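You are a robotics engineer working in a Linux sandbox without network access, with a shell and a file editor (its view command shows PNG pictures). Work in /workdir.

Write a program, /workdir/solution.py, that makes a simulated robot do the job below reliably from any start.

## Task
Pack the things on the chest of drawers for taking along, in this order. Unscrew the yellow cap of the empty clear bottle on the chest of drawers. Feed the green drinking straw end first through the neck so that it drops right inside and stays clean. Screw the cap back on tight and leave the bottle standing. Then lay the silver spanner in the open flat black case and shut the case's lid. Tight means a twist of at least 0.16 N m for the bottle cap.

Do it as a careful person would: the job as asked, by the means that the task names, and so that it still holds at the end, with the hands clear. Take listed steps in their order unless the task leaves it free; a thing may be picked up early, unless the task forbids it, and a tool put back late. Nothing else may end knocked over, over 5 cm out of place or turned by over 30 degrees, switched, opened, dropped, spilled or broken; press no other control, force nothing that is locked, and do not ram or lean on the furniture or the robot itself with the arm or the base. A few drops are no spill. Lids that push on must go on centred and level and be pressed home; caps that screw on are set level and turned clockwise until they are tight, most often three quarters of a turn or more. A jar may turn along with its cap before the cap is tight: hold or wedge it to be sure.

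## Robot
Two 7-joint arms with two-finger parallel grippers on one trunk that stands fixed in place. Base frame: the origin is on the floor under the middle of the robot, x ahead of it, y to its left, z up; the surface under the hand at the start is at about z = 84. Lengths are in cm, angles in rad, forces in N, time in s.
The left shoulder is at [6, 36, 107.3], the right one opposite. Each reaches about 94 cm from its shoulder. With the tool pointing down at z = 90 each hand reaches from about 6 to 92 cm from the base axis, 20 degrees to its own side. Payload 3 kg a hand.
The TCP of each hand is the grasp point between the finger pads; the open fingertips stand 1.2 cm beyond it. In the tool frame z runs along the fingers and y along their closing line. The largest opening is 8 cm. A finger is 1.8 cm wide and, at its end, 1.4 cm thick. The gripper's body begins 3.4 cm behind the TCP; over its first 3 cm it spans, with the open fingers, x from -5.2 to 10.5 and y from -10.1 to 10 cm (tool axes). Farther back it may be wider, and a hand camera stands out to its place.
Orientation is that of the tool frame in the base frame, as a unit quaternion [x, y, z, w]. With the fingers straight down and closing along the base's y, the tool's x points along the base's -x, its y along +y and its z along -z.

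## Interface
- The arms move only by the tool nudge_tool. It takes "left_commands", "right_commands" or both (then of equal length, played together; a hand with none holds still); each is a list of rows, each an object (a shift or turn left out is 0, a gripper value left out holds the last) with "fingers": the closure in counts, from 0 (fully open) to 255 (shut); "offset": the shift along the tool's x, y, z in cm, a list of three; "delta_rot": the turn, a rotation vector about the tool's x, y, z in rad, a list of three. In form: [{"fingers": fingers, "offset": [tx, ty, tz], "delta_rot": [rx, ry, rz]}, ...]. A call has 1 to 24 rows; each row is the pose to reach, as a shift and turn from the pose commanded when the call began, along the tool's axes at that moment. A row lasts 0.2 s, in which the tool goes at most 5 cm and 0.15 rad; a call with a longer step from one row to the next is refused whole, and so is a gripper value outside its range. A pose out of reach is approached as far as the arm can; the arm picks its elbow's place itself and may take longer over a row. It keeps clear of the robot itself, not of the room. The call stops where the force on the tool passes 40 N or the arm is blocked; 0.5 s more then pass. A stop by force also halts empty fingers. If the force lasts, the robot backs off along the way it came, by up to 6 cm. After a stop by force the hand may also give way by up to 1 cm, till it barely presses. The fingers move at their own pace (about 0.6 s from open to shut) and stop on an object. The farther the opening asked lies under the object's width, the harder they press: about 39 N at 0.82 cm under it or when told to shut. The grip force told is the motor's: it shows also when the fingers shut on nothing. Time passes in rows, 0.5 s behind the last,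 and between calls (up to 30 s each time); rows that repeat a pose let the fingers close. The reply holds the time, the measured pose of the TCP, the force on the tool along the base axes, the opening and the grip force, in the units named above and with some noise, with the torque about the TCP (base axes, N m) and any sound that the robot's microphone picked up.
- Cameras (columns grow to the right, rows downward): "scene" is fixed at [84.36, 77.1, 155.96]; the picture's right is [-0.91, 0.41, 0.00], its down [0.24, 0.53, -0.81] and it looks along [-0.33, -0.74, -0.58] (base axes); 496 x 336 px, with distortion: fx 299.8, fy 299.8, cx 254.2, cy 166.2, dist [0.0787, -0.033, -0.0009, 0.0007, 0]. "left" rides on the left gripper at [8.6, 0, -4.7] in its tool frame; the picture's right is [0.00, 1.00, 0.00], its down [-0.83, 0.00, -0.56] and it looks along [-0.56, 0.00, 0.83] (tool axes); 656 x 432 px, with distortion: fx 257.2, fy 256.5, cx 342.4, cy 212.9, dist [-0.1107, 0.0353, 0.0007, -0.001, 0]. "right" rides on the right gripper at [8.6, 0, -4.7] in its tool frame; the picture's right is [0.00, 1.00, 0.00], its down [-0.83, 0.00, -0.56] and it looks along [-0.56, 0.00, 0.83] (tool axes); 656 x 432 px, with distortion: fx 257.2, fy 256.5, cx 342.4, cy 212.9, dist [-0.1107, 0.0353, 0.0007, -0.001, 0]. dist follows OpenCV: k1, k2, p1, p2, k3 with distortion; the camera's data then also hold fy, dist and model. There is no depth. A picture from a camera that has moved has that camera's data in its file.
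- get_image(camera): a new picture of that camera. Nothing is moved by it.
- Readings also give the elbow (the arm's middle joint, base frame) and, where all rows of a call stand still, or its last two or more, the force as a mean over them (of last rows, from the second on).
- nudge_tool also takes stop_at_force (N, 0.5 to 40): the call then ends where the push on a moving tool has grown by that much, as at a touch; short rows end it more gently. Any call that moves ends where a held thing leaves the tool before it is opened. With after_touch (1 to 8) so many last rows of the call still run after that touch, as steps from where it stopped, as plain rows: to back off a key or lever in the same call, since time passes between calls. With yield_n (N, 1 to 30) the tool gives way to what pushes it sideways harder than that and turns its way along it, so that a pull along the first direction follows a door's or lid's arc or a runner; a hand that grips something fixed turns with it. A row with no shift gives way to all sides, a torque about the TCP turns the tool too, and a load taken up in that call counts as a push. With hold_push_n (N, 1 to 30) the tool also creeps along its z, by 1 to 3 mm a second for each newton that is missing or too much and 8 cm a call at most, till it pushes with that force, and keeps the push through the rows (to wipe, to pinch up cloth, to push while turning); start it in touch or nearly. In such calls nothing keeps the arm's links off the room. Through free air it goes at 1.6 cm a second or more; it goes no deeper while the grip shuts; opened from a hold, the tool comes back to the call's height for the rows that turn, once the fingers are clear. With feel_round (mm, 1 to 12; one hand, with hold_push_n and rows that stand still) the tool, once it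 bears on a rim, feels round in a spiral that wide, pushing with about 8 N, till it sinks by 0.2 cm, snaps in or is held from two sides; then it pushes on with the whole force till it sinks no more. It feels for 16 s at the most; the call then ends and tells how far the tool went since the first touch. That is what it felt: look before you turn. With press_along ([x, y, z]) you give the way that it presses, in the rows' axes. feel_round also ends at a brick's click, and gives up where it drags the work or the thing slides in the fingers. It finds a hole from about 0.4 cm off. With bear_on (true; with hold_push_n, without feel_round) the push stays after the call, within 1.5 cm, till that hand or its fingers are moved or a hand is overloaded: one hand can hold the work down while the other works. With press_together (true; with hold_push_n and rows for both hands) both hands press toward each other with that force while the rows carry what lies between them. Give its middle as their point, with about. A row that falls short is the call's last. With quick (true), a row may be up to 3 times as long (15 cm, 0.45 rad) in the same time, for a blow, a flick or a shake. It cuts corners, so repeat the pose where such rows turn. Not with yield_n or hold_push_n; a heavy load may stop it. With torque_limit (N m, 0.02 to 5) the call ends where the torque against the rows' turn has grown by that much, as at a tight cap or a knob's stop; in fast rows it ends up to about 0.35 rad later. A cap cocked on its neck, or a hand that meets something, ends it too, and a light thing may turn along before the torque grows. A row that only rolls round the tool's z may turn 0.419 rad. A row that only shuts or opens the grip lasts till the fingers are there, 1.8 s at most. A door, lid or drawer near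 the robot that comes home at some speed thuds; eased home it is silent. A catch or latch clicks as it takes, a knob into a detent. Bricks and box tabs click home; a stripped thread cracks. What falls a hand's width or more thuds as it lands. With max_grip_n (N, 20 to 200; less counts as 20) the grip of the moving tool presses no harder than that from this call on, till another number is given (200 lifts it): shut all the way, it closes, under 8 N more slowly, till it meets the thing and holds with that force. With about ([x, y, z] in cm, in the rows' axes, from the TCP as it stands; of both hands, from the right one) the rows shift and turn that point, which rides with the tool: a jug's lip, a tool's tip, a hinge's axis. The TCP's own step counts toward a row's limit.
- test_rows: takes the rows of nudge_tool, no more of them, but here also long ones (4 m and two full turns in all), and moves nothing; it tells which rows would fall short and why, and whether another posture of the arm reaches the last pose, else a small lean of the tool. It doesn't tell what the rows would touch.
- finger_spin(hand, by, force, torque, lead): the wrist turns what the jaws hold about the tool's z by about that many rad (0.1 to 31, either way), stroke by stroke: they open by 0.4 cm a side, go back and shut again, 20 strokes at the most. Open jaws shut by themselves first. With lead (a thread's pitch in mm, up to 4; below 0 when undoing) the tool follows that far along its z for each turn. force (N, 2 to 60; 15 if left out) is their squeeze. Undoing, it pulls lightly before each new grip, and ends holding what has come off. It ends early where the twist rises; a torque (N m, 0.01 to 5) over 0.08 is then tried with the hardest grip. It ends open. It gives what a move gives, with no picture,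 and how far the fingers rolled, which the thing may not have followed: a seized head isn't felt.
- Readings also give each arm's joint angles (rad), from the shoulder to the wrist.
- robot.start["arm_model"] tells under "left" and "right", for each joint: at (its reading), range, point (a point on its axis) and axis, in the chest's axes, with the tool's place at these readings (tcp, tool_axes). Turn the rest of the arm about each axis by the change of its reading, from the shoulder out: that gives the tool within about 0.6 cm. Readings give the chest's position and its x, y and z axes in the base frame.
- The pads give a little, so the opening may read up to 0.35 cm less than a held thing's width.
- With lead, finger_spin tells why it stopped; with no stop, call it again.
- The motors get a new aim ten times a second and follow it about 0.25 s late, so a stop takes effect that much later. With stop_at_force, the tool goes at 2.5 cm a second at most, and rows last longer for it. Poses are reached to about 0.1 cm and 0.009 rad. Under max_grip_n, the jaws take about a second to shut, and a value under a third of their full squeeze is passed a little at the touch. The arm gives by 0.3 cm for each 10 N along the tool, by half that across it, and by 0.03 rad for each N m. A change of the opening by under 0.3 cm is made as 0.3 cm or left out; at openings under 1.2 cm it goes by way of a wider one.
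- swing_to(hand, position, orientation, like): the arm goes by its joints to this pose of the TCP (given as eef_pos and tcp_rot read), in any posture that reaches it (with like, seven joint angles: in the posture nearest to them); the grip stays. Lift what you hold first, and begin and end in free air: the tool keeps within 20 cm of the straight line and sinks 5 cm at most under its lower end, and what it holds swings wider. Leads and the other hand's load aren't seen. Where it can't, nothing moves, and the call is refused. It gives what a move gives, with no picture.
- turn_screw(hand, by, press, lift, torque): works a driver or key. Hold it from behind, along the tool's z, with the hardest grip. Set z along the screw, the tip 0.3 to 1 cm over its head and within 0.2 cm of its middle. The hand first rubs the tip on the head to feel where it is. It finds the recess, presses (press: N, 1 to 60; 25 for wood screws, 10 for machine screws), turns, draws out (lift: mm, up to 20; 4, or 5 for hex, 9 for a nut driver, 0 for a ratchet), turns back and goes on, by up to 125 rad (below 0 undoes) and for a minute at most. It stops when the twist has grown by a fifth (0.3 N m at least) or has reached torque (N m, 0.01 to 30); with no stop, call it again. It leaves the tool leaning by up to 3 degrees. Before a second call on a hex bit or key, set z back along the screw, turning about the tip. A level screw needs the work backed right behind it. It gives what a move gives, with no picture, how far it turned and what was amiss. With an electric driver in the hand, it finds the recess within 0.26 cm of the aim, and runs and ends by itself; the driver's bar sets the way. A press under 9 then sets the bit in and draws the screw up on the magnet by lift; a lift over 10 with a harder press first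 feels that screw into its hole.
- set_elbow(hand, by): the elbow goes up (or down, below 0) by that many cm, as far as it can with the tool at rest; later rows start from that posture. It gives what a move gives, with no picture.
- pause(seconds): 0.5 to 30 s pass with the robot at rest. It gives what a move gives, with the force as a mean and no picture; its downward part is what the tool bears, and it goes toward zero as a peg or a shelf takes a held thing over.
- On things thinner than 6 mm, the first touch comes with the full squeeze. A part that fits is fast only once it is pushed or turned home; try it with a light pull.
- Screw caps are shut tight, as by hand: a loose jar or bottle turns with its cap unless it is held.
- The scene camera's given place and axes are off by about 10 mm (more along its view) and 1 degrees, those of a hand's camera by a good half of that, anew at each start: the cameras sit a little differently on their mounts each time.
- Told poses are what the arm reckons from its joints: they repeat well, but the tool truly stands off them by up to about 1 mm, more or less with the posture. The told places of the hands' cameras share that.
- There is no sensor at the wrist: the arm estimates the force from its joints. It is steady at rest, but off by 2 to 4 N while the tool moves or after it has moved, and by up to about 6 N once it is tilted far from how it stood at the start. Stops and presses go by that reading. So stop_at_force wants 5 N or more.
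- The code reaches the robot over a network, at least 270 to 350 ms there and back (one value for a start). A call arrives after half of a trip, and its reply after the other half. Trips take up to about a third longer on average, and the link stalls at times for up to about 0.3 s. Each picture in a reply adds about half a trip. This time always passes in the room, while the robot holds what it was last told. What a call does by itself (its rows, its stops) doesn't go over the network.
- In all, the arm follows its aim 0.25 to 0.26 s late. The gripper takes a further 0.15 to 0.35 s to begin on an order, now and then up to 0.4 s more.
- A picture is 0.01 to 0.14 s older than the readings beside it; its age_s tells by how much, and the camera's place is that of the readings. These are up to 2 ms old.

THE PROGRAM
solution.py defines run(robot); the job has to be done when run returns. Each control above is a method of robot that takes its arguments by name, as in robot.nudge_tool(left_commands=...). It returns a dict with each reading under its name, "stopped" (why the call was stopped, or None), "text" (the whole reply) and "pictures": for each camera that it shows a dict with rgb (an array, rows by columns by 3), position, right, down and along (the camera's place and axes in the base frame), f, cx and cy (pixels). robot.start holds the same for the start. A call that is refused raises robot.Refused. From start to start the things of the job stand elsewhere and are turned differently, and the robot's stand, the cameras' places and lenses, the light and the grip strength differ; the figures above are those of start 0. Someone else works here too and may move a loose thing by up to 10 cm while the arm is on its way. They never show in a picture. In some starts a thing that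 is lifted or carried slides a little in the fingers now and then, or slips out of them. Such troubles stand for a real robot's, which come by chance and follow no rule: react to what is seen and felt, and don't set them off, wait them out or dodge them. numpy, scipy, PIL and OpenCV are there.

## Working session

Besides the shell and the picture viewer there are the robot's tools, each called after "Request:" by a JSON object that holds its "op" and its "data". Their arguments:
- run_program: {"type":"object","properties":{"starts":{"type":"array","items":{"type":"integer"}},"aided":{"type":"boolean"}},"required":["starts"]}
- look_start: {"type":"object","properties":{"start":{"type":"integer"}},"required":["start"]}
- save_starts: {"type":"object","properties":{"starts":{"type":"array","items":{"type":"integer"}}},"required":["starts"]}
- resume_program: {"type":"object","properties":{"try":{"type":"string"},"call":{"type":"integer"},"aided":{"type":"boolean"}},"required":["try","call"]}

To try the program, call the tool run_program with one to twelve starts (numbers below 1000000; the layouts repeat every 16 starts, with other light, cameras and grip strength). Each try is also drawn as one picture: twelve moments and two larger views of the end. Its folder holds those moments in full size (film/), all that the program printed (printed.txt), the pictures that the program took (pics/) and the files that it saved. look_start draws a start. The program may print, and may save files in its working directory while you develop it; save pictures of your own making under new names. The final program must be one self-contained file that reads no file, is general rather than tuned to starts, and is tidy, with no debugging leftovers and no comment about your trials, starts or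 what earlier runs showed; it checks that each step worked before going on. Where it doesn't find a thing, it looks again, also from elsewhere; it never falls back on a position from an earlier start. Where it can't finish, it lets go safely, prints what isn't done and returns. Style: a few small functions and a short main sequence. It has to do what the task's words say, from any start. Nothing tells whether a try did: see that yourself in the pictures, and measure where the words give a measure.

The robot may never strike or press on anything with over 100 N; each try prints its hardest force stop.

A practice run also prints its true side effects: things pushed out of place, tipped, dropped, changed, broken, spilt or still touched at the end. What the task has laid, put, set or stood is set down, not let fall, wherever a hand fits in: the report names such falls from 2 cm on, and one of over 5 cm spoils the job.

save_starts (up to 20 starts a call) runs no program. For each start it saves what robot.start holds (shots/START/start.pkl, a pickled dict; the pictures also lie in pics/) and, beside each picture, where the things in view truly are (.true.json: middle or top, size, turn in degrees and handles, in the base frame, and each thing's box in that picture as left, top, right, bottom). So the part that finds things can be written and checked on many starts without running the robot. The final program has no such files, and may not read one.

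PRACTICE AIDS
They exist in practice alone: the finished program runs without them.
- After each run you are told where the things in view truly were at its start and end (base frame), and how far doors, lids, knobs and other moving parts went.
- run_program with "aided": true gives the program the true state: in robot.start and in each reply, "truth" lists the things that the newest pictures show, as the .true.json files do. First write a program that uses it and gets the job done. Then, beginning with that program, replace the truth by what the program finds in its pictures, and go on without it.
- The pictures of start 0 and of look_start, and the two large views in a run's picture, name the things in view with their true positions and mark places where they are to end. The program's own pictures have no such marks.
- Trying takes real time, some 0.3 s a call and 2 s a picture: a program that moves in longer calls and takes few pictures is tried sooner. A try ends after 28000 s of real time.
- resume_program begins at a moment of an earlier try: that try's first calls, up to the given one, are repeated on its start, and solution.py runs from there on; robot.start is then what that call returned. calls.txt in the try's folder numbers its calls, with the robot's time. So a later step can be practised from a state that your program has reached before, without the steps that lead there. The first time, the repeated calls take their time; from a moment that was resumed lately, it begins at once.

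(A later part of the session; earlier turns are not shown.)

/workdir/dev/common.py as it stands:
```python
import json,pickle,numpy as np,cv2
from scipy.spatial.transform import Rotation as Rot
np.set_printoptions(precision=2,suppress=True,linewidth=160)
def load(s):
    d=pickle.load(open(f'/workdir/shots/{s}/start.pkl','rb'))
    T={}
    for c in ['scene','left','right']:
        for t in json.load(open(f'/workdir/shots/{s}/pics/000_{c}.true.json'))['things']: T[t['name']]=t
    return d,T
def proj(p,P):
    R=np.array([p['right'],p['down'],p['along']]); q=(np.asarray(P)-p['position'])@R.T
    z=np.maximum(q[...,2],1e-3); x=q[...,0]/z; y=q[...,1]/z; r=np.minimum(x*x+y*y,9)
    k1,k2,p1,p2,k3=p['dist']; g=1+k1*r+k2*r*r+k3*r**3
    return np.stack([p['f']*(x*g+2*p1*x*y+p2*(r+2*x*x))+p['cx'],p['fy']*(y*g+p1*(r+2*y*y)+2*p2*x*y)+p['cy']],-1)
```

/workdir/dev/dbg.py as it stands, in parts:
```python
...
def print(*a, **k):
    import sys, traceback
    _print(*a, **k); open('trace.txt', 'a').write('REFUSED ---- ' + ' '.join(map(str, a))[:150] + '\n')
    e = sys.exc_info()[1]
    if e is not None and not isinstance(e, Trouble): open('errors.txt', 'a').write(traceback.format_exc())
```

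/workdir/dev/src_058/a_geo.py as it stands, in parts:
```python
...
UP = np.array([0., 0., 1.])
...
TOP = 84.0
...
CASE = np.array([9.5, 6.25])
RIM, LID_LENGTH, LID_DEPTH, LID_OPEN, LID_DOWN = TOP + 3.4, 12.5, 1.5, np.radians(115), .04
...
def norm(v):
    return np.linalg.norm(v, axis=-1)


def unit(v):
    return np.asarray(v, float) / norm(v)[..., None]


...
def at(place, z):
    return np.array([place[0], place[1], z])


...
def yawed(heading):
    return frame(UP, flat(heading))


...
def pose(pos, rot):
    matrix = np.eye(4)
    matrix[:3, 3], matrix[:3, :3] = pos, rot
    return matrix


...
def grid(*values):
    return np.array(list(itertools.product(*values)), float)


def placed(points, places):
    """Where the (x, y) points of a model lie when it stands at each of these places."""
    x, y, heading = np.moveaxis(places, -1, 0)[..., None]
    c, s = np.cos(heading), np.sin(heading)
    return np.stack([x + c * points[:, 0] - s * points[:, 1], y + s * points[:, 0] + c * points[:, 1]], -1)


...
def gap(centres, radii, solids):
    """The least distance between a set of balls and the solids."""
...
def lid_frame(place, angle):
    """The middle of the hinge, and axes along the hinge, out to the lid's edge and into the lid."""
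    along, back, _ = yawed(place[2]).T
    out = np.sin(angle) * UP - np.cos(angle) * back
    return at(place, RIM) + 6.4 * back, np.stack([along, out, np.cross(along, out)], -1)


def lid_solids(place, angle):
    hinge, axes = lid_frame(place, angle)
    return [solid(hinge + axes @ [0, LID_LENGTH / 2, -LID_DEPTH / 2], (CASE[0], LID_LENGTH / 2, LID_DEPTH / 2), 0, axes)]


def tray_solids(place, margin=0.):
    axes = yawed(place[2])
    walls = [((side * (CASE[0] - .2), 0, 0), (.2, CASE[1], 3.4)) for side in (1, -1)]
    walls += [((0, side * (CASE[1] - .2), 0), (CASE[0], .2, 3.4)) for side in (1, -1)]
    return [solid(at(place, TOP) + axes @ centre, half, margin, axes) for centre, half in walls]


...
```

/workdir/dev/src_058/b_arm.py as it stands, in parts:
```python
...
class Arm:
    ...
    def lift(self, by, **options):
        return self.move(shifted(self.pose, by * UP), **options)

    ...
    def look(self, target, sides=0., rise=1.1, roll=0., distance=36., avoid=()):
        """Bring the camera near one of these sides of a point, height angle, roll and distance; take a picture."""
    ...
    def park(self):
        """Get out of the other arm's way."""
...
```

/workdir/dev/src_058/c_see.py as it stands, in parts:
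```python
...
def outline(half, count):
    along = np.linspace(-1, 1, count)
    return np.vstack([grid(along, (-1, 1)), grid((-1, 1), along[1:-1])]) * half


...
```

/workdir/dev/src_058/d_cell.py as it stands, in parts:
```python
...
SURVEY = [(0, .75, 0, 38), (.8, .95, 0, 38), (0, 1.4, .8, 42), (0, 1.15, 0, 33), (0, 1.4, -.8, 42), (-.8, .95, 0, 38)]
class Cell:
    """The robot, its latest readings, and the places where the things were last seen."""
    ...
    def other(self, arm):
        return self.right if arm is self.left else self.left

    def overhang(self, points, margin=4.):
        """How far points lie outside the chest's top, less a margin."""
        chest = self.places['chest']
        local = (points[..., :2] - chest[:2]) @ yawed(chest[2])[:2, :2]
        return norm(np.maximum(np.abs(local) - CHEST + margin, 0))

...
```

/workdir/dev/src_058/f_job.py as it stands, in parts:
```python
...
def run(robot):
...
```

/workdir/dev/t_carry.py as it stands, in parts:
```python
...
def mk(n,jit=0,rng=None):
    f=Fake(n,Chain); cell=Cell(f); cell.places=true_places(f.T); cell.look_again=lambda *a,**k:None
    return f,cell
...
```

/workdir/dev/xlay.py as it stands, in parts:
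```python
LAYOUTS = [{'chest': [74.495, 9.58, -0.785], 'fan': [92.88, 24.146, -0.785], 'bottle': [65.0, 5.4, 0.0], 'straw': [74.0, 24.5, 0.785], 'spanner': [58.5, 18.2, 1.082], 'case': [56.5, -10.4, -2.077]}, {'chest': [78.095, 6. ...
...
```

View /workdir/dev/s.png

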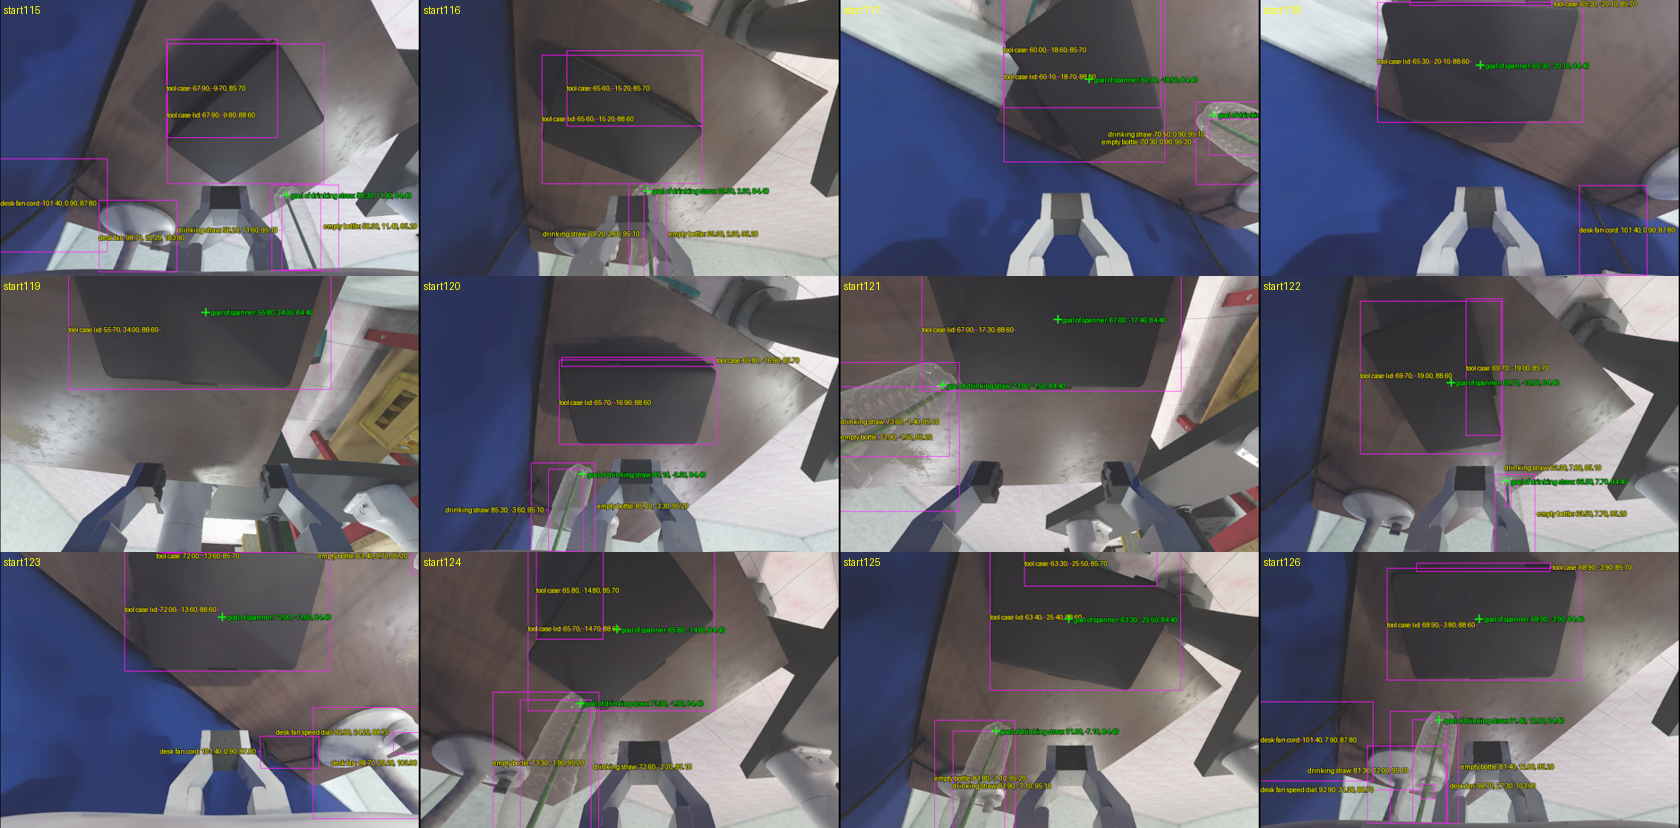

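Request:
{"op": "run_program", "data": {"starts": [127,128,129,130,131,132,133,134,135,136,137,138]}}

```text
start 127: the program ran to its end; ended at 384 s after 182 calls; force stops 0; side effects: none; picture: runs/059_start127/film.png
truly, at the start (base frame, cm): empty bottle middle [70.4, 9.8, 95.2], turned 35.0 degrees; drinking straw middle [74.0, 24.5, 84.3], turned 135.0 degrees; spare bottle top [70.4, 9.8, 84.4], turned 35.0 degrees; spanner middle [43.6, 4.7, 84.3], turned -104.0 degrees; tool case top [57.1, -15.1, 84.4], turned 122.0 degrees; tool case lid middle [48.4, -20.6, 92.8], turned to 115.0 degrees (shut 0.0, open 115.0); bottle cap middle [70.4, 9.8, 106.0], turned 35.0 degrees
truly, at the end (base frame, cm): empty bottle middle [70.5, 9.8, 95.2], turned 35.0 degrees; drinking straw middle [70.8, 9.7, 95.1], turned 142.0 degrees; spare bottle top [70.5, 9.8, 84.4], turned 35.0 degrees; spanner middle [58.5, -14.3, 84.7], turned -58.0 degrees; tool case top [57.1, -15.1, 84.4], turned 122.0 degrees; tool case lid middle [57.2, -15.1, 88.6], turned to -0.0 degrees (shut 0.0, open 115.0); tool case middle [57.1, -15.1, 85.7], turned 122.0 degrees; bottle cap middle [70.5, 9.8, 106.0], turned 20.0 degrees; desk fan plug middle [95.3, -1.9, 104.0], turned -135.0 degrees; top chest drawer middle [70.3, 14.5, 71.4], slid to 0.0 (shut 0.0, open 34.3); desk fan cord middle [97.8, 4.4, 87.8]
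truly, parts that move: tool case lid turns from 0 (shut) to 115 (open) degrees: 115 at the start, -0 to 115 on the way, -0 at the end; desk fan vanes turns from 0 (shut) to 180 (open) degrees: 0 at the start, 0 to 0 on the way, 0 at the end; top chest drawer slides from 0 (shut) to 343 (open) mm: 0 at the start, 0 to 0 on the way, 0 at the end; desk fan speed dial turns from 0 (shut) to 120 (open) degrees: 0 at the start, 0 to 0 on the way, 0 at the end; second chest drawer slides from 0 (shut) to 343 (open) mm: 0 at the start, 0 to 0 on the way, 0 at the end
Done.

start 128: the program ran to its end; ended at 361 s after 161 calls; force stops 0; side effects: none; picture: runs/059_start128/film.png
truly, at the start (base frame, cm): empty bottle middle [65.0, 5.4, 95.2], turned 145.0 degrees; drinking straw middle [74.0, 24.5, 84.3], turned 135.0 degrees; spare bottle top [65.0, 5.4, 84.4], turned 145.0 degrees; spanner middle [58.5, 18.2, 84.3], turned 62.0 degrees; tool case top [56.5, -10.4, 84.4], turned -119.0 degrees; tool case lid middle [65.6, -15.4, 92.8], turned to 115.0 degrees (shut 0.0, open 115.0); bottle cap middle [65.0, 5.4, 106.0], turned 145.0 degrees; desk fan vanes middle [91.7, 26.1, 110.5], turned to 0.0 degrees (shut 0.0, open 180.0)
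truly, at the end (base frame, cm): empty bottle middle [65.0, 5.6, 95.2], turned 142.0 degrees; drinking straw middle [64.9, 5.4, 95.1], turned -173.0 degrees; spare bottle top [65.0, 5.6, 84.4], turned 142.0 degrees; tool case top [56.5, -10.4, 84.4], turned -119.0 degrees; tool case lid middle [56.5, -10.3, 88.6], turned to -0.0 degrees (shut 0.0, open 115.0); tool case middle [56.5, -10.4, 85.7], turned -119.0 degrees; bottle cap middle [65.0, 5.6, 106.0], turned -51.0 degrees; top chest drawer middle [70.3, 14.5, 71.4], slid to 0.0 (shut 0.0, open 34.3); desk fan plug middle [95.3, -1.9, 104.0], turned -135.0 degrees
truly, parts that move: tool case lid turns from 0 (shut) to 115 (open) degrees: 115 at the start, -0 to 115 on the way, -0 at the end; desk fan vanes turns from 0 (shut) to 180 (open) degrees: 0 at the start, 0 to 0 on the way, 0 at the end; top chest drawer slides from 0 (shut) to 343 (open) mm: 0 at the start, 0 to 0 on the way, 0 at the end; desk fan speed dial turns from 0 (shut) to 120 (open) degrees: 0 at the start, 0 to 0 on the way, 0 at the end; second chest drawer slides from 0 (shut) to 343 (open) mm: 0 at the start, 0 to 0 on the way, 0 at the end
Done.

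start 129: the program ran to its end; ended at 412 s after 193 calls; force stops 0; side effects: none; picture: runs/059_start129/film.png
truly, at the start (base frame, cm): empty bottle middle [83.2, -7.7, 95.2], turned -27.0 degrees; drinking straw middle [77.6, 21.0, 84.3], turned 135.0 degrees; spare bottle top [83.2, -7.7, 84.4], turned -27.0 degrees; spanner middle [41.7, -4.8, 84.3], turned -120.0 degrees; tool case top [58.3, -17.0, 84.4], turned -40.0 degrees; tool case lid middle [65.0, -9.1, 92.8], turned to 115.0 degrees (shut 0.0, open 115.0)
truly, at the end (base frame, cm): empty bottle middle [83.1, -7.8, 95.2], turned -26.0 degrees; drinking straw middle [83.3, -8.1, 95.1], turned 142.0 degrees; spare bottle top [83.1, -7.8, 84.4], turned -26.0 degrees; tool case lid middle [58.4, -17.0, 88.6], turned to -0.0 degrees (shut 0.0, open 115.0); tool case middle [58.5, -17.0, 85.7], turned -40.0 degrees; bottle cap middle [83.1, -7.8, 106.0], turned -28.0 degrees
truly, parts that move: tool case lid turns from 0 (shut) to 115 (open) degrees: 115 at the start, -0 to 115 on the way, -0 at the end; desk fan vanes turns from 0 (shut) to 180 (open) degrees: 0 at the start, 0 to 0 on the way, 0 at the end; top chest drawer slides from 0 (shut) to 343 (open) mm: 0 at the start, 0 to 0 on the way, 0 at the end; desk fan speed dial turns from 0 (shut) to 120 (open) degrees: 0 at the start, 0 to 0 on the way, 0 at the end; second chest drawer slides from 0 (shut) to 343 (open) mm: 0 at the start, 0 to 0 on the way, 0 at the end
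Done.

start 130: the program ran to its end; ended at 364 s after 157 calls; force stops 0; side effects: none; picture: runs/059_start130/film.png
truly, at the start (base frame, cm): empty bottle middle [74.8, -8.8, 95.2], turned 48.0 degrees; drinking straw middle [81.1, 17.5, 84.3], turned 135.0 degrees; spare bottle top [74.8, -8.8, 84.4], turned 48.0 degrees; spanner middle [56.7, -1.0, 84.3], turned 127.0 degrees; tool case top [62.8, -23.9, 84.4], turned 147.0 degrees; tool case lid middle [57.2, -32.6, 92.8], turned to 115.0 degrees (shut 0.0, open 115.0); bottle cap middle [74.8, -8.8, 106.0], turned 48.0 degrees
truly, at the end (base frame, cm): empty bottle middle [74.6, -8.7, 95.2], turned 47.0 degrees; drinking straw middle [74.7, -8.4, 95.1], turned 151.0 degrees; spare bottle top [74.6, -8.7, 84.4], turned 47.0 degrees; tool case top [62.8, -23.9, 84.4], turned 147.0 degrees; tool case lid middle [62.8, -23.8, 88.6], turned to -0.0 degrees (shut 0.0, open 115.0); bottle cap middle [74.6, -8.7, 106.0], turned -114.0 degrees; tool case middle [62.8, -23.9, 85.7], turned 147.0 degrees; desk fan plug middle [102.3, -9.0, 104.0], turned -135.0 degrees; top chest drawer middle [77.4, 7.4, 71.4], slid to 0.0 (shut 0.0, open 34.3)
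truly, parts that move: tool case lid turns from 0 (shut) to 115 (open) degrees: 115 at the start, -0 to 115 on the way, -0 at the end; desk fan vanes turns from 0 (shut) to 180 (open) degrees: 0 at the start, 0 to 0 on the way, 0 at the end; top chest drawer slides from 0 (shut) to 343 (open) mm: 0 at the start, 0 to 0 on the way, 0 at the end; desk fan speed dial turns from 0 (shut) to 120 (open) degrees: 0 at the start, 0 to 0 on the way, 0 at the end; second chest drawer slides from 0 (shut) to 343 (open) mm: 0 at the start, 0 to 0 on the way, 0 at the end
Done.

start 131: the program ran to its end; ended at 374 s after 176 calls; force stops 0; side effects: none; picture: runs/059_start131/film.png
truly, at the start (base frame, cm): empty bottle middle [58.3, 11.4, 95.2], turned -76.0 degrees; drinking straw middle [77.6, 21.0, 84.3], turned 135.0 degrees; spare bottle top [58.3, 11.4, 84.4], turned -76.0 degrees; spanner middle [44.3, -4.1, 84.3], turned -121.0 degrees; tool case top [67.8, -9.7, 84.4], turned 36.0 degrees; tool case lid middle [61.8, -1.3, 92.8], turned to 115.0 degrees (shut 0.0, open 115.0); bottle cap middle [58.3, 11.4, 106.0], turned -76.0 degrees
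truly, at the end (base frame, cm): empty bottle middle [58.2, 11.6, 95.2], turned -78.0 degrees; drinking straw middle [57.8, 11.3, 95.1], turned 121.0 degrees; spare bottle top [58.2, 11.6, 84.4], turned -78.0 degrees; spanner middle [69.0, -10.7, 84.7], turned -142.0 degrees; tool case top [67.9, -9.7, 84.4], turned 36.0 degrees; tool case lid middle [67.9, -9.8, 88.6], turned to -0.0 degrees (shut 0.0, open 115.0); tool case middle [67.9, -9.7, 85.7], turned 36.0 degrees; bottle cap middle [58.2, 11.6, 106.0], turned -88.0 degrees; desk fan plug middle [98.8, -5.5, 104.0], turned -135.0 degrees; desk fan cord middle [101.4, 0.9, 87.8]; top chest drawer middle [73.9, 11.0, 71.4], slid to 0.0 (shut 0.0, open 34.3); desk fan middle [98.7, 20.2, 103.9], turned -125.0 degrees; desk fan vanes middle [95.3, 22.6, 110.5], turned to 0.0 degrees (shut 0.0, open 180.0)
truly, parts that move: tool case lid turns from 0 (shut) to 115 (open) degrees: 115 at the start, -0 to 115 on the way, -0 at the end; desk fan vanes turns from 0 (shut) to 180 (open) degrees: 0 at the start, 0 to 0 on the way, 0 at the end; top chest drawer slides from 0 (shut) to 343 (open) mm: 0 at the start, 0 to 0 on the way, 0 at the end; desk fan speed dial turns from 0 (shut) to 120 (open) degrees: 0 at the start, 0 to 0 on the way, 0 at the end; second chest drawer slides from 0 (shut) to 343 (open) mm: 0 at the start, 0 to 0 on the way, 0 at the end
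Done.

start 132: the program ran to its end; ended at 353 s after 151 calls; force stops 0; side effects: none; picture: runs/059_start132/film.png
truly, at the start (base frame, cm): empty bottle middle [69.3, 3.0, 95.2], turned 24.0 degrees; drinking straw middle [77.6, 21.0, 84.3], turned 135.0 degrees; spare bottle top [69.3, 3.0, 84.4], turned 24.0 degrees; spanner middle [55.2, -2.3, 84.3], turned 41.0 degrees; tool case top [65.5, -15.2, 84.4], turned -55.0 degrees; tool case lid middle [74.0, -9.2, 92.8], turned to 115.0 degrees (shut 0.0, open 115.0); bottle cap middle [69.3, 3.0, 106.0], turned 24.0 degrees
truly, at the end (base frame, cm): empty bottle middle [69.2, 2.8, 95.2], turned 25.0 degrees; drinking straw middle [69.4, 3.2, 95.1], turned 166.0 degrees; spare bottle top [69.2, 2.8, 84.4], turned 25.0 degrees; spanner middle [64.3, -16.9, 84.7], turned -40.0 degrees; tool case lid middle [65.1, -15.9, 88.6], turned to -0.0 degrees (shut 0.0, open 115.0); tool case middle [65.2, -15.8, 85.7], turned -52.0 degrees; bottle cap middle [69.2, 2.8, 106.0], turned -150.0 degrees; desk fan plug middle [98.8, -5.5, 104.0], turned -135.0 degrees; top chest drawer middle [73.9, 11.0, 71.4], slid to 0.0 (shut 0.0, open 34.3)
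truly, parts that move: tool case lid turns from 0 (shut) to 115 (open) degrees: 115 at the start, -0 to 115 on the way, -0 at the end; desk fan vanes turns from 0 (shut) to 180 (open) degrees: 0 at the start, 0 to 0 on the way, 0 at the end; top chest drawer slides from 0 (shut) to 343 (open) mm: 0 at the start, 0 to 0 on the way, 0 at the end; desk fan speed dial turns from 0 (shut) to 120 (open) degrees: 0 at the start, 0 to 0 on the way, 0 at the end; second chest drawer slides from 0 (shut) to 343 (open) mm: 0 at the start, 0 to 0 on the way, 0 at the end
Done.

start 133: the program ran to its end; ended at 351 s after 153 calls; force stops 0; side effects: none; picture: runs/059_start133/film.png
truly, at the start (base frame, cm): empty bottle middle [70.6, 0.2, 95.2], turned 111.0 degrees; drinking straw middle [74.0, 24.5, 84.3], turned 135.0 degrees; spare bottle top [70.6, 0.2, 84.4], turned 111.0 degrees; spanner middle [54.9, 4.3, 84.3], turned 67.0 degrees; tool case top [60.0, -18.6, 84.4], turned 16.0 degrees; tool case lid middle [57.1, -8.7, 92.8], turned to 115.0 degrees (shut 0.0, open 115.0); bottle cap middle [70.6, 0.2, 106.0], turned 111.0 degrees
truly, at the end (base frame, cm): empty bottle middle [70.8, 0.1, 95.2], turned 111.0 degrees; drinking straw middle [70.9, 0.1, 95.1], turned -177.0 degrees; spare bottle top [70.8, 0.1, 84.4], turned 111.0 degrees; tool case top [60.0, -18.6, 84.4], turned 16.0 degrees; tool case lid middle [60.0, -18.6, 88.6], turned to -0.0 degrees (shut 0.0, open 115.0); tool case middle [60.0, -18.6, 85.7], turned 16.0 degrees; bottle cap middle [70.8, 0.1, 106.0], turned -68.0 degrees; desk fan plug middle [95.3, -1.9, 104.0], turned -135.0 degrees
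truly, parts that move: tool case lid turns from 0 (shut) to 115 (open) degrees: 115 at the start, -0 to 115 on the way, -0 at the end; desk fan vanes turns from 0 (shut) to 180 (open) degrees: 0 at the start, 0 to 0 on the way, 0 at the end; top chest drawer slides from 0 (shut) to 343 (open) mm: 0 at the start, 0 to 0 on the way, 0 at the end; desk fan speed dial turns from 0 (shut) to 120 (open) degrees: 0 at the start, 0 to 0 on the way, 0 at the end; second chest drawer slides from 0 (shut) to 343 (open) mm: 0 at the start, 0 to 0 on the way, 0 at the end
Done.

start 134: the program ran to its end; ended at 385 s after 183 calls; force stops 0; side effects: none; picture: runs/059_start134/film.png
truly, at the start (base frame, cm): empty bottle middle [63.6, 16.3, 95.2], turned 95.0 degrees; drinking straw middle [77.6, 21.0, 84.3], turned 135.0 degrees; spare bottle top [63.6, 16.3, 84.4], turned 95.0 degrees; spanner middle [55.2, 1.3, 84.3], turned 65.0 degrees; tool case top [64.9, -19.9, 84.4], turned 73.0 degrees; tool case lid middle [55.0, -16.9, 92.8], turned to 115.0 degrees (shut 0.0, open 115.0); bottle cap middle [63.6, 16.3, 106.0], turned 95.0 degrees
truly, at the end (base frame, cm): empty bottle middle [63.4, 16.4, 95.2], turned 91.0 degrees; drinking straw middle [63.3, 16.4, 95.1], turned 156.0 degrees; spare bottle top [63.4, 16.4, 84.4], turned 91.0 degrees; spanner middle [65.8, -18.3, 84.7], turned 74.0 degrees; tool case top [65.0, -19.9, 84.4], turned 73.0 degrees; tool case lid middle [65.0, -20.0, 88.6], turned to -0.0 degrees (shut 0.0, open 115.0); tool case middle [65.0, -19.9, 85.7], turned 73.0 degrees; desk fan plug middle [98.8, -5.5, 104.0], turned -135.0 degrees; bottle cap middle [63.4, 16.4, 106.0], turned -89.0 degrees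; desk fan cord middle [101.4, 0.9, 87.8]; top chest drawer middle [73.9, 11.0, 71.4], slid to 0.0 (shut 0.0, open 34.3)
truly, parts that move: tool case lid turns from 0 (shut) to 115 (open) degrees: 115 at the start, -0 to 115 on the way, -0 at the end; desk fan vanes turns from 0 (shut) to 180 (open) degrees: 0 at the start, 0 to 0 on the way, 0 at the end; top chest drawer slides from 0 (shut) to 343 (open) mm: 0 at the start, 0 to 0 on the way, 0 at the end; desk fan speed dial turns from 0 (shut) to 120 (open) degrees: 0 at the start, 0 to 0 on the way, 0 at the end; second chest drawer slides from 0 (shut) to 343 (open) mm: 0 at the start, 0 to 0 on the way, 0 at the end
Done.

start 135: the program ran to its end; ended at 462 s after 214 calls; force stops 0; side effects: none; picture: runs/059_start135/film.png
truly, at the start (base frame, cm): empty bottle middle [62.5, 58.1, 95.2], turned 162.0 degrees; drinking straw middle [35.0, 69.7, 84.3], turned 180.0 degrees; spare bottle top [62.5, 58.1, 84.4], turned 162.0 degrees; spanner middle [33.2, 38.8, 84.3], turned 118.0 degrees; tool case top [55.4, 34.4, 84.4], turned -82.0 degrees; tool case lid middle [65.6, 35.9, 92.8], turned to 115.0 degrees (shut 0.0, open 115.0); bottle cap middle [62.5, 58.1, 106.0], turned 162.0 degrees
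truly, at the end (base frame, cm): empty bottle middle [61.3, 56.9, 95.2], turned 162.0 degrees; drinking straw middle [61.4, 56.9, 95.1], turned 142.0 degrees; spare bottle top [61.3, 56.9, 84.4], turned 162.0 degrees; tool case top [55.5, 33.8, 84.4], turned -87.0 degrees; tool case lid middle [55.4, 33.8, 88.6], turned to -0.0 degrees (shut 0.0, open 115.0); tool case middle [55.5, 33.8, 85.7], turned -87.0 degrees; bottle cap middle [61.3, 56.9, 106.0], turned -46.0 degrees; desk fan vanes middle [46.4, 83.3, 110.5], turned to 0.0 degrees (shut 0.0, open 180.0); desk fan plug middle [68.7, 66.0, 104.0], turned -90.0 degrees; top chest drawer middle [39.5, 60.0, 71.4], slid to 0.0 (shut 0.0, open 34.3)
truly, parts that move: tool case lid turns from 0 (shut) to 115 (open) degrees: 115 at the start, -0 to 115 on the way, -0 at the end; desk fan vanes turns from 0 (shut) to 180 (open) degrees: 0 at the start, 0 to 0 on the way, 0 at the end; desk fan speed dial turns from 0 (shut) to 120 (open) degrees: 0 at the start, 0 to 0 on the way, 0 at the end; top chest drawer slides from 0 (shut) to 343 (open) mm: 0 at the start, 0 to 0 on the way, 0 at the end; second chest drawer slides from 0 (shut) to 343 (open) mm: 0 at the start, 0 to 0 on the way, 0 at the end
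Done.

start 136: the program ran to its end; ended at 389 s after 177 calls; force stops 0; side effects: none; picture: runs/059_start136/film.png
truly, at the start (base frame, cm): empty bottle middle [85.2, -3.5, 95.2], turned 158.0 degrees; drinking straw middle [77.6, 21.0, 84.3], turned 135.0 degrees; spare bottle top [85.2, -3.5, 84.4], turned 158.0 degrees; spanner middle [57.1, 4.9, 84.3], turned -87.0 degrees; tool case top [65.7, -16.2, 84.4], turned -24.0 degrees; tool case lid middle [69.9, -6.8, 92.8], turned to 115.0 degrees (shut 0.0, open 115.0)
truly, at the end (base frame, cm): empty bottle middle [85.3, -3.5, 95.2], turned 157.0 degrees; drinking straw middle [85.4, -3.6, 95.1], turned 128.0 degrees; spare bottle top [85.3, -3.5, 84.4], turned 157.0 degrees; tool case top [65.8, -16.6, 84.4], turned -23.0 degrees; tool case lid middle [65.7, -16.6, 88.6], turned to -0.0 degrees (shut 0.0, open 115.0); tool case middle [65.8, -16.6, 85.7], turned -23.0 degrees; bottle cap middle [85.3, -3.5, 106.0], turned -52.0 degrees; desk fan plug middle [98.8, -5.5, 104.0], turned -135.0 degrees
truly, parts that move: tool case lid turns from 0 (shut) to 115 (open) degrees: 115 at the start, -0 to 115 on the way, -0 at the end; desk fan vanes turns from 0 (shut) to 180 (open) degrees: 0 at the start, 0 to 0 on the way, 0 at the end; top chest drawer slides from 0 (shut) to 343 (open) mm: 0 at the start, 0 to 0 on the way, 0 at the end; desk fan speed dial turns from 0 (shut) to 120 (open) degrees: 0 at the start, 0 to 0 on the way, 0 at the end; second chest drawer slides from 0 (shut) to 343 (open) mm: 0 at the start, 0 to 0 on the way, 0 at the end
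Done.

start 137: the program ran to its end; ended at 385 s after 186 calls; force stops 0; side effects: none; picture: runs/059_start137/film.png
truly, at the start (base frame, cm): empty bottle middle [74.0, -1.5, 95.2], turned -146.0 degrees; drinking straw middle [77.6, 21.0, 84.3], turned 135.0 degrees; spare bottle top [74.0, -1.5, 84.4], turned -146.0 degrees; spanner middle [56.8, -9.6, 84.3], turned -129.0 degrees; tool case top [67.0, -17.5, 84.4], turned -140.0 degrees; tool case lid middle [73.7, -25.4, 92.8], turned to 115.0 degrees (shut 0.0, open 115.0); bottle cap middle [74.0, -1.5, 106.0], turned -146.0 degrees
truly, at the end (base frame, cm): empty bottle middle [74.0, -1.4, 95.2], turned -145.0 degrees; drinking straw middle [74.0, -1.7, 95.1], turned 130.0 degrees; spare bottle top [74.0, -1.4, 84.4], turned -145.0 degrees; spanner middle [65.7, -16.0, 84.7], turned -135.0 degrees; tool case top [67.0, -17.2, 84.4], turned -138.0 degrees; tool case lid middle [67.0, -17.2, 88.6], turned to -0.0 degrees (shut 0.0, open 115.0); tool case middle [67.0, -17.2, 85.7], turned -138.0 degrees; bottle cap middle [74.0, -1.4, 106.0], turned -158.0 degrees; desk fan plug middle [98.8, -5.5, 104.0], turned -135.0 degrees; top chest drawer middle [73.9, 11.0, 71.4], slid to 0.0 (shut 0.0, open 34.3); desk fan cord middle [101.4, 0.9, 87.8]
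truly, parts that move: tool case lid turns from 0 (shut) to 115 (open) degrees: 115 at the start, -0 to 115 on the way, -0 at the end; desk fan vanes turns from 0 (shut) to 180 (open) degrees: 0 at the start, 0 to 0 on the way, 0 at the end; top chest drawer slides from 0 (shut) to 343 (open) mm: 0 at the start, 0 to 0 on the way, 0 at the end; desk fan speed dial turns from 0 (shut) to 120 (open) degrees: 0 at the start, 0 to 0 on the way, 0 at the end; second chest drawer slides from 0 (shut) to 343 (open) mm: 0 at the start, 0 to 0 on the way, 0 at the end
Done.

start 138: the program ran to its end; ended at 385 s after 179 calls; force stops 0; side effects: none; picture: runs/059_start138/film.png
truly, at the start (base frame, cm): empty bottle middle [63.6, 7.8, 95.2], turned -29.0 degrees; drinking straw middle [81.1, 17.5, 84.3], turned 135.0 degrees; spare bottle top [63.6, 7.8, 84.4], turned -29.0 degrees; spanner middle [75.4, -3.1, 84.3], turned -35.0 degrees; tool case top [69.7, -19.0, 84.4], turned -85.0 degrees; tool case lid middle [80.0, -18.2, 92.8], turned to 115.0 degrees (shut 0.0, open 115.0); bottle cap middle [63.6, 7.8, 106.0], turned -29.0 degrees
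truly, at the end (base frame, cm): empty bottle middle [63.7, 7.9, 95.2], turned -33.0 degrees; drinking straw middle [63.9, 8.1, 95.1], turned 126.0 degrees; spare bottle top [63.7, 7.9, 84.4], turned -33.0 degrees; tool case lid middle [69.4, -19.1, 88.6], turned to -0.0 degrees (shut 0.0, open 115.0); tool case middle [69.5, -19.1, 85.7], turned -85.0 degrees; bottle cap middle [63.7, 7.9, 106.0], turned -11.0 degrees; desk fan plug middle [102.3, -9.0, 104.0], turned -135.0 degrees; top chest drawer middle [77.4, 7.4, 71.4], slid to 0.0 (shut 0.0, open 34.3)
truly, parts that move: tool case lid turns from 0 (shut) to 115 (open) degrees: 115 at the start, -0 to 115 on the way, -0 at the end; desk fan vanes turns from 0 (shut) to 180 (open) degrees: 0 at the start, 0 to 0 on the way, 0 at the end; top chest drawer slides from 0 (shut) to 343 (open) mm: 0 at the start, 0 to 0 on the way, 0 at the end; desk fan speed dial turns from 0 (shut) to 120 (open) degrees: 0 at the start, 0 to 0 on the way, 0 at the end; second chest drawer slides from 0 (shut) to 343 (open) mm: 0 at the start, 0 to 0 on the way, 0 at the end
Done.
```

```bash
cd /workdir/dev; ls -t | head -90 | tr '\n' ' '; grep -l "class Fake\|class Mock\|class Sim" *.py; nproc; df -h /workdir | tail -1; du -sh ../runs
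```

```text
s.png src_058 e1.py t1.py f1.py inject.py close.npy t_close2.py t_close.py x_drop.py t_capsee.py src_051 x_cap.py capstat2.py capstat.py t_cal8.py t_cal7.py cal2.pkl t_calcache2.py x_cal.py t_cal6.py t_cal5.py t_cal4.py cal.pkl t_cal3.py t_cal2.py t_calcache.py t_cal96b.py t_cal96.py t0.txt t_mc2.py e7.py t_plan.py t_edge.py e6.py t_case.py case.pkl mk_case.py logs.py e5.py t_c.py x_rim.py e4.py t_sp.py t_rim.py e3.py t1.txt e2.py src_038 ends.py clean_038.py smoke.py dbg.py t_mc.py t_st.py fake.py t_carry.py t_in.py t_moved.py t_held.py t_fa.py t_srch.py x8.py ts.py t_sight.py t_gr.py t_bot.py mkset.py x7.py x6.py xlay.py t_hw.py x1.py x5.py x4.py x3.py x2.py x0.py t_hold.py t_hook2.py t_hook.py t_hit.py t_room.py t_steel.py s1.png t_conf.py t_lid.py t_gap.py t_link.py t_blk.py fake.py
2
/dev/vda        252G   13G   69G  16% /
11G	../runs
```

```bash
cd /workdir/dev; cat fake.py t_mc.py; echo ------; cat t_mc2.py; tail -30 t0.txt | cut -c1-220
```

```text
"""Kinematic stand-in for the robot, for checking the planner offline."""
import sys; sys.path.insert(0,'/workdir/dev')
from common import load
import numpy as np
from scipy.spatial.transform import Rotation as Rot
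class Fake:
    class Refused(Exception): pass
    def __init__(s,n,Chain):
        s.start,s.T=load(n); s.ch={k:Chain(s.start['arm_model'][k],np.array(s.start['chest position'])) for k in('left','right')}
        s.q={k:np.array(s.start[k+'_joint angles']) for k in s.ch}; s.w={k:8. for k in s.ch}; s.t=0; s.swings=0; s.hook=None
    def reply(s,**kw):
        r=dict(t=round(s.t,1),stopped=None,text='',pictures=s.start['pictures'])
        for k in s.ch:
            M=s.ch[k].forward(s.q[k])[0]; p,R=M[:3,3],M[:3,:3]
            r.update({k+'_eef_pos':p.round(2).tolist(),k+'_tcp_rot':Rot.from_matrix(R).as_quat().tolist(),k+'_joint angles':s.q[k].tolist(),k+'_width':s.w[k],k+'_grip_force':30,k+'_wrist_force':[0,0,0]})
        r.update(kw); return r
    def get_image(s,camera): s.t+=.5; return s.reply()
    def swing_to(s,hand,position,orientation,like): s.q[hand]=np.array(like); s.t+=2.2; s.swings+=1; return s.reply()
    def nudge_tool(s,left_commands=None,right_commands=None,**kw):
        k='left' if left_commands else 'right'; rows=left_commands or right_commands; M=s.ch[k].forward(s.q[k])[0]; p,R=M[:3,3],M[:3,:3]
        for row in rows:
            D=np.eye(4); D[:3,3]=row.get('offset',[0,0,0]); D[:3,:3]=Rot.from_rotvec(row.get('delta_rot',[0,0,0])).as_matrix(); q,ok=s.ch[k].inverse(M@D,s.q[k][None],10,.02)
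            if not ok[0]: print('      (row short)',k,p.round())
            s.q[k]=q[0]; s.t+=.2
            if 'fingers' in row: s.w[k]=8*(1-row['fingers']/255)
        s.t+=.8; return s.reply()

def true_places(T):
    a=np.radians(T['drinking straw']['yaw']-180); u=np.array([np.cos(a),np.sin(a)]); v=np.array([-u[1],u[0]]); o=np.array(T['drinking straw']['centre'][:2])
    c=T['tool case']; P=lambda x,y:np.r_[x.get('top',x.get('centre'))[:2],y]
    return dict(chest=np.r_[o+10.9*u-10.2*v,a],fan=np.r_[o+13.6*u+13.1*v,a],bottle=P(T['empty bottle'],0),straw=np.r_[o,a+np.pi/2],spanner=P(T['spanner'],np.radians(T['spanner']['yaw'])),case=P(c,np.radians(c['yaw'])))
from t_carry import *
import logs
name=sys.argv[1]; rng=np.random.default_rng(int(sys.argv[3])); g=Arm.grip; ev=[]
def grip(self,c,force=200):
    g(self,(160 if force==25 else 225) if c==255 else c); return self.width
Arm.grip=grip; Arm.has_load=lambda s:True; Arm.touch=lambda s,d,f=5:True
for fn in ('carry_bottle','slide_case'):
    def w(cell,a,old=getattr(logs,fn),fn=fn):
        r=old(cell,a); ev.append(fn[0]+(f'{a:.0f}' if fn[0]=='s' else str(r)[0])); return r
    setattr(logs,fn,w)
for n in range(16):
    out=[]
    for rep in range(int(sys.argv[2])):
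        f,cell=mk(n); ev.clear(); del cell.places['straw']; p=real=np.zeros(3)
        if name!='none':
          real=cell.places[name]
          for _ in range(3000):
            p=real+rng.uniform(4,10)*flat(rng.uniform(0,6.3)); p[2]+=rng.normal()*.3
            if name=='case': pts=np.insert(placed(outline(CASE,6),p),2,TOP+1,axis=1); r=.5
            else: pts=np.insert(placed(grid(np.linspace(-.5,.5,7)*RODS[name][0],[0]),p),2,TOP+1,axis=1); r=3
            col=np.vstack([pts+h*UP for h in (0,5,10,14)])
            if cell.overhang(pts,1).max()==0 and gap(col,max(r,2),cell.things(name,'chest'))>0:
                if name!='case': break
                h,ax=lid_frame(p,LID_OPEN)
                if gap(h+grid((-9.5,-5,0,5,9.5),(4,8,12.5),[-1.5])@ax.T,.3,cell.things(name))>0: break
          else: out.append('none'); continue
          cell.places[name]=p
        t0=time.time()
        try:
            arm=pick_spanner(cell)
            middle, axis = arm.load[:, :3].mean(0), unit(arm.load[-1, :3] - arm.load[0, :3]); ev.append(f'L{axis[2]:.1f}'*bool(abs(axis[2])>.1))
            _,*arm.retreat=approach(cell, arm, lay_ways(-np.arctan(axis[2] / axis[0]), middle[0]))
            arm.let_go(); del cell.places['spanner']; ev.append('/'); make_room(cell,lid_reachable); o=lid_ways(cell.lid); arm=free_arm(cell,o); approach(cell,arm,o); arm.withdraw()
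            cell.lid=LID_DOWN; arm=free_arm(cell,press_ways()); ev.append('/'); approach(cell,arm,press_ways()); arm.withdraw(); ev.append('/')
            put_case_back(cell); put_bottle_back(cell)
            out.append(f'ok{time.time()-t0:.0f}'+''.join(ev).replace('///',''))
        except Trouble as e:
            out.append(f'{"".join(ev)} {e} {(p-real).round(1)}')
    print(n,' | '.join(out),flush=True)
------
from t_carry import *
import logs
rng=np.random.default_rng(int(sys.argv[1])); tot=[]
for n in range(int(sys.argv[1])%2,16,2):
    out=[]
    for rep in range(4):
        f,cell=mk(n); del cell.places['straw']; c,s=cell.places['case'],cell.places['spanner'].copy(); s[2]-=np.pi*round((s[2]-c[2])/np.pi)
        while True:
            p=s+(c-s)*rng.uniform(.1,1)+rng.normal(size=3)*[3,3,.4]; cell.places['spanner']=p
            pts=np.insert(placed(grid(np.linspace(-6,6,7),[0]),p),2,TOP+cell.spanner_lift(),axis=1); loc=(pts[:,:2]-c[:2])@yawed(c[2])[:2,:2]
            if not spanner_is_in(cell) and gap(pts,.5,cell.things('spanner','chest','case'))>0 and not ((np.abs(loc[:,0])<10)&(np.abs(loc[:,1]-6.5)<1.5)).any(): break
        d=case_shift(cell,spanner_plan); b=d is None and cell.supposing('bottle',np.array([-100.,0,0]),lambda c:case_shift(c,spanner_plan)) is not None
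        out.append(f"{'R'*int(cell.spanner_lift()>1)}{'bottle' if b else d}"+(f' {loc[3].round()} {np.degrees(p[2]-c[2])%180:.0f}' if d is None and not b else ''))
    print(n,' | '.join(out),flush=True)
0 R0 | R0 | 3 | R0
2 0 | R0 | R0 | 0
4 R0 | R0 | bottle | R0
6 0 | 0 | -4 | 0
8 R0 | R0 | R0 | -6
10 0 | R0 | R0 | RNone [-3.  3.] 1
12 R3 | R0 | R0 | R-4
14 R0 | 0 | R0 | R0
```

```bash
cd /workdir/dev; sed -n 1,16p t_carry.py; python - <<'EOF'
from logs import *
exec(open('xlay.py').read())
for i,L in enumerate(LAYOUTS):
    c=np.array(L['chest']); loc=lambda k:np.r_[(np.array(L[k])-c)[:2]@yawed(c[2])[:2,:2],np.degrees(L[k][2]-c[2])%360].round()
    b,s,k=(np.array(L[n]) for n in('bottle','spanner','case'))
    pts=np.insert(placed(grid(np.linspace(-7,7,7),[0]),s),2,TOP+1,axis=1)
    things=tray_solids(k)+lid_solids(k,LID_OPEN)
    col=np.array([at(b,TOP+h) for h in (1,5,10,15)])
    print(i,c[:2],'b',loc('bottle')[:2],'s',loc('spanner'),'c',loc('case'),'gaps b-c',gap(col,3.15,things).round(1),'s-c',gap(pts,1,things).round(1),'s-b',(norm((pts-b)[:,:2]).min()-4).round(1))
EOF
```

```text
from logs import *
from fake import *
import time
def mk(n,jit=0,rng=None):
    f=Fake(n,Chain); cell=Cell(f); cell.places=true_places(f.T); cell.look_again=lambda *a,**k:None
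    return f,cell
if __name__=='__main__':
  for n in range(16):
    out=[]
    for rep in range(2):
        f,cell=mk(n); del cell.places['straw']; t0=time.time()
        tracks=[]
        old=Arm.route
        def route(self,goal,solids):
            r=old(self,goal,solids)
            if self.holds: tracks.append(self.chain.forward(r[0])[0][:,:3,3])
0 [74.5   9.58] b [ -4. -10.] s [-17.  -5. 107.] c [  1. -27. 286.] gaps b-c 5.3 s-c 10.1 s-b 7.8
1 [78.09  6.08] b [13. -6.] s [-18. -33. 285.] c [  2. -30.   5.] gaps b-c 7.6 s-c 9.0 s-b 35.0
2 [81.59  2.58] b [  3. -13.] s [-15. -20. 172.] c [  5. -32. 192.] gaps b-c 9.8 s-c 6.4 s-b 10.1
3 [78.09  6.08] b [-18. -10.] s [-17. -31. 284.] c [  4. -18.  81.] gaps b-c 6.5 s-c 10.9 s-b 10.1
4 [78.09  6.08] b [-4. -8.] s [-10. -22.  86.] c [  6. -24. 350.] gaps b-c 0.2 s-c 5.5 s-b 4.8
5 [74.5   9.58] b [ 4. -9.] s [-10. -18. 112.] c [ 10. -30.  61.] gaps b-c 3.2 s-c 9.0 s-b 12.1
6 [78.09  6.08] b [-17.  -3.] s [-13. -20. 110.] c [  9. -28. 118.] gaps b-c 21.6 s-c 7.7 s-b 6.2
7 [45.9 59.5] b [17. -1.] s [-13. -21. 118.] c [ 10. -25. 278.] gaps b-c 9.8 s-c 11.7 s-b 30.9
8 [78.09  6.08] b [12. -2.] s [-14. -16. 318.] c [  7. -25.  21.] gaps b-c 4.1 s-c 3.5 s-b 23.8
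9 [78.09  6.08] b [ 2. -8.] s [ -4. -26. 276.] c [  9. -25. 265.] gaps b-c 3.2 s-c 4.0 s-b 9.1
10 [81.59  2.58] b [-16.  -9.] s [-0. -8. 10.] c [  7. -24. 319.] gaps b-c 14.5 s-c 3.5 s-b 5.2
11 [78.09  6.08] b [-13.  -8.] s [-14. -32. 106.] c [ 10. -18. 136.] gaps b-c 10.6 s-c 13.5 s-b 12.9
12 [81.59  2.58] b [-3. -9.] s [-12. -25.  59.] c [  1. -23. 270.] gaps b-c 2.0 s-c 2.6 s-b 7.6
13 [81.59  2.58] b [ 7. -7.] s [ -7. -16. 331.] c [  7. -33. 200.] gaps b-c 15.2 s-c 7.9 s-b 11.2
14 [78.09 13.18] b [3. 1.] s [-15. -11. 317.] c [  6. -19. 211.] gaps b-c 9.0 s-c 4.1 s-b 17.0
15 [74.5   9.58] b [-3. -3.] s [-18. -25. 301.] c [  5. -30. 167.] gaps b-c 15.6 s-c 8.6 s-b 21.2
```

```bash
cd /workdir/dev; cat > t_all.py <<'EOF'
"""Whole job on random layouts with the kinematic stand-in: t_all.py first last [v]"""
import os; os.environ['OMP_NUM_THREADS']=os.environ['OPENBLAS_NUM_THREADS']='1'
from t_carry import *
import logs, inspect, builtins
ev=[]; g=Arm.grip
def grip(self,c,force=200):
    fn=inspect.stack()[1].function
    g(self,{'hold_bottle':80,'carry_bottle':160,'pick_spanner':225}.get(fn,c) if c==255 else c); return self.width
def touch(s,d,f=5): s.lift(-d+1.2); s.cell.sounds+='click'; return True
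Arm.grip=grip; Arm.has_load=lambda s:True; Arm.touch=touch
class V:
    def __init__(s,arm): s.eye=(arm.pose@[8.6,0,-4.7,1])[:3]
Arm.picture=lambda s:V(s)
def spin_(cell,by,force,**o):
    g(cell.right,160); cell.right.lift((107.5 if by<0 else 106.5)-cell.right.pos[2]); return 'come off torque',6
def find_straw_(cell,arm,views=()): cell.fed=True; del cell.places['straw']; cell.lost.discard('straw')
def lid_(cell,arm): [arm.look(at(cell.places['case'],RIM),side,.8) for side in(-.8,0,.8)]; cell.lost.discard('lid')
def search(cell,arm,name,views=()): [arm.look(at(cell.places[name],TOP),*w) for w in SURVEY[3:]]; cell.lost.discard(name)
def survey_(cell):
    P=dict(cell.places); cell.places=dict(chest=P['chest'],fan=P['fan'],unseen=P['chest'])
    try:
      for arm in (cell.right,cell.left):
        cell.other(arm).park(); away=at(cell.places['chest']-arm.shoulder,0); target=at(arm.shoulder,TOP)+min(norm(away)-8,80)*unit(away)
        for point,wish in list(zip(target+np.outer([-14,14]*3,np.cross(UP,unit(away))),SURVEY))[-1:]: arm.look(point,*wish)
    finally: cell.places=P
Cell.search=search
logs.spin,logs.find_straw,logs.look_at_lid,logs.survey=spin_,find_straw_,lid_,survey_
logs.sight_straw=lambda arm,a,b:(arm.load[-1,:3],unit(arm.load[-1,:3]-arm.load[0,:3]))
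logs.print=lambda s:ev.append('<'+s+'>')
for fn in ('carry_bottle','slide_case'):
    def w(cell,a,old=getattr(logs,fn),fn=fn):
        r=old(cell,a); ev.append(fn[0]+(f'{a:.0f}' if fn[0]=='s' else str(r)[0])); return r
    setattr(logs,fn,w)
def layout(seed):
    rng=np.random.default_rng(seed); n=int(rng.choice([0,1,2,14,7],p=[.2,.3,.25,.1,.15])); f,cell=mk(n); P=cell.places; c=P['chest']
    W=lambda x,y,a:np.r_[placed(np.array([[x,y]]),c)[0],a]
    while True:
        P['bottle']=b=W(rng.uniform(-18,17),rng.uniform(-13,1),0); P['spanner']=s=W(rng.uniform(-18,0),rng.uniform(-33,-5),rng.uniform(0,3.14)); P['case']=k=W(rng.uniform(0,11),rng.uniform(-33,-17),rng.uniform(-3.14,3.14))
        pts=np.insert(placed(grid(np.linspace(-7,7,7),[0]),s),2,TOP+1,axis=1); col=np.array([at(b,TOP+h) for h in (1,5,10,15,20)]); h,ax=lid_frame(k,LID_OPEN)
        if (gap(col,3.35,cell.things('bottle','chest'))>0 and gap(col,6,cell.things('bottle','chest','lid','fan'))>0 and gap(pts,3.5,cell.things('spanner','chest'))>0 and cell.overhang(pts,0).max()==0
            and cell.overhang(placed(outline(CASE,3),k),-3).max()==0 and gap(h+grid((-9.5,0,9.5),(12.5,),[-1.5])@ax.T,.3,cell.things('case','bottle'))>0): return n,f,cell
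if __name__=='__main__':
  for seed in eval(sys.argv[1]):
    n,f,cell=layout(seed); P=dict(cell.places); ev.clear(); t0=time.time(); C=logs.Cell; logs.Cell=lambda r:cell
    run(f); logs.Cell=C; c=P['chest']; loc=lambda k:np.r_[(P[k]-c)[:2]@yawed(c[2])[:2,:2],np.degrees(P[k][2]-c[2])%360].round().astype(int)
    off=[norm((cell.places[k]-P[k])[:2]) for k in('bottle','case')]
    ok='<Done.>' in ev and max(off)<4.3; e=[x for i,x in enumerate(ev) if x!='<Done.>' and (i==0 or x!=ev[i-1])]
    print(seed,n,'ok' if ok else 'FAIL',f'{time.time()-t0:.0f}s',*[x[:60] for x in e],*([] if ok else [np.round(off,1),'b',loc('bottle')[:2],'s',loc('spanner'),'c',loc('case')]),flush=True)
EOF
timeout 200 python t_all.py "range(4)"
```

```text
0 2 ok 7s cT
1 2 ok 7s cT
2 1 ok 7s cT
3 0 ok 7s cT
```

```bash
cd /workdir/dev; (timeout 3000 python t_all.py "range(4,240,2)" > a0.txt 2>&1 & timeout 3000 python t_all.py "range(5,240,2)" > a1.txt 2>&1; wait); cat a0.txt a1.txt | wc -l; cat a0.txt a1.txt | grep "<\|FAIL" | cut -c1-330
```

```text
Still running in the background as job /tmp/bash_jobs.1000/f34c80fae6c8 (pid 10691).
```

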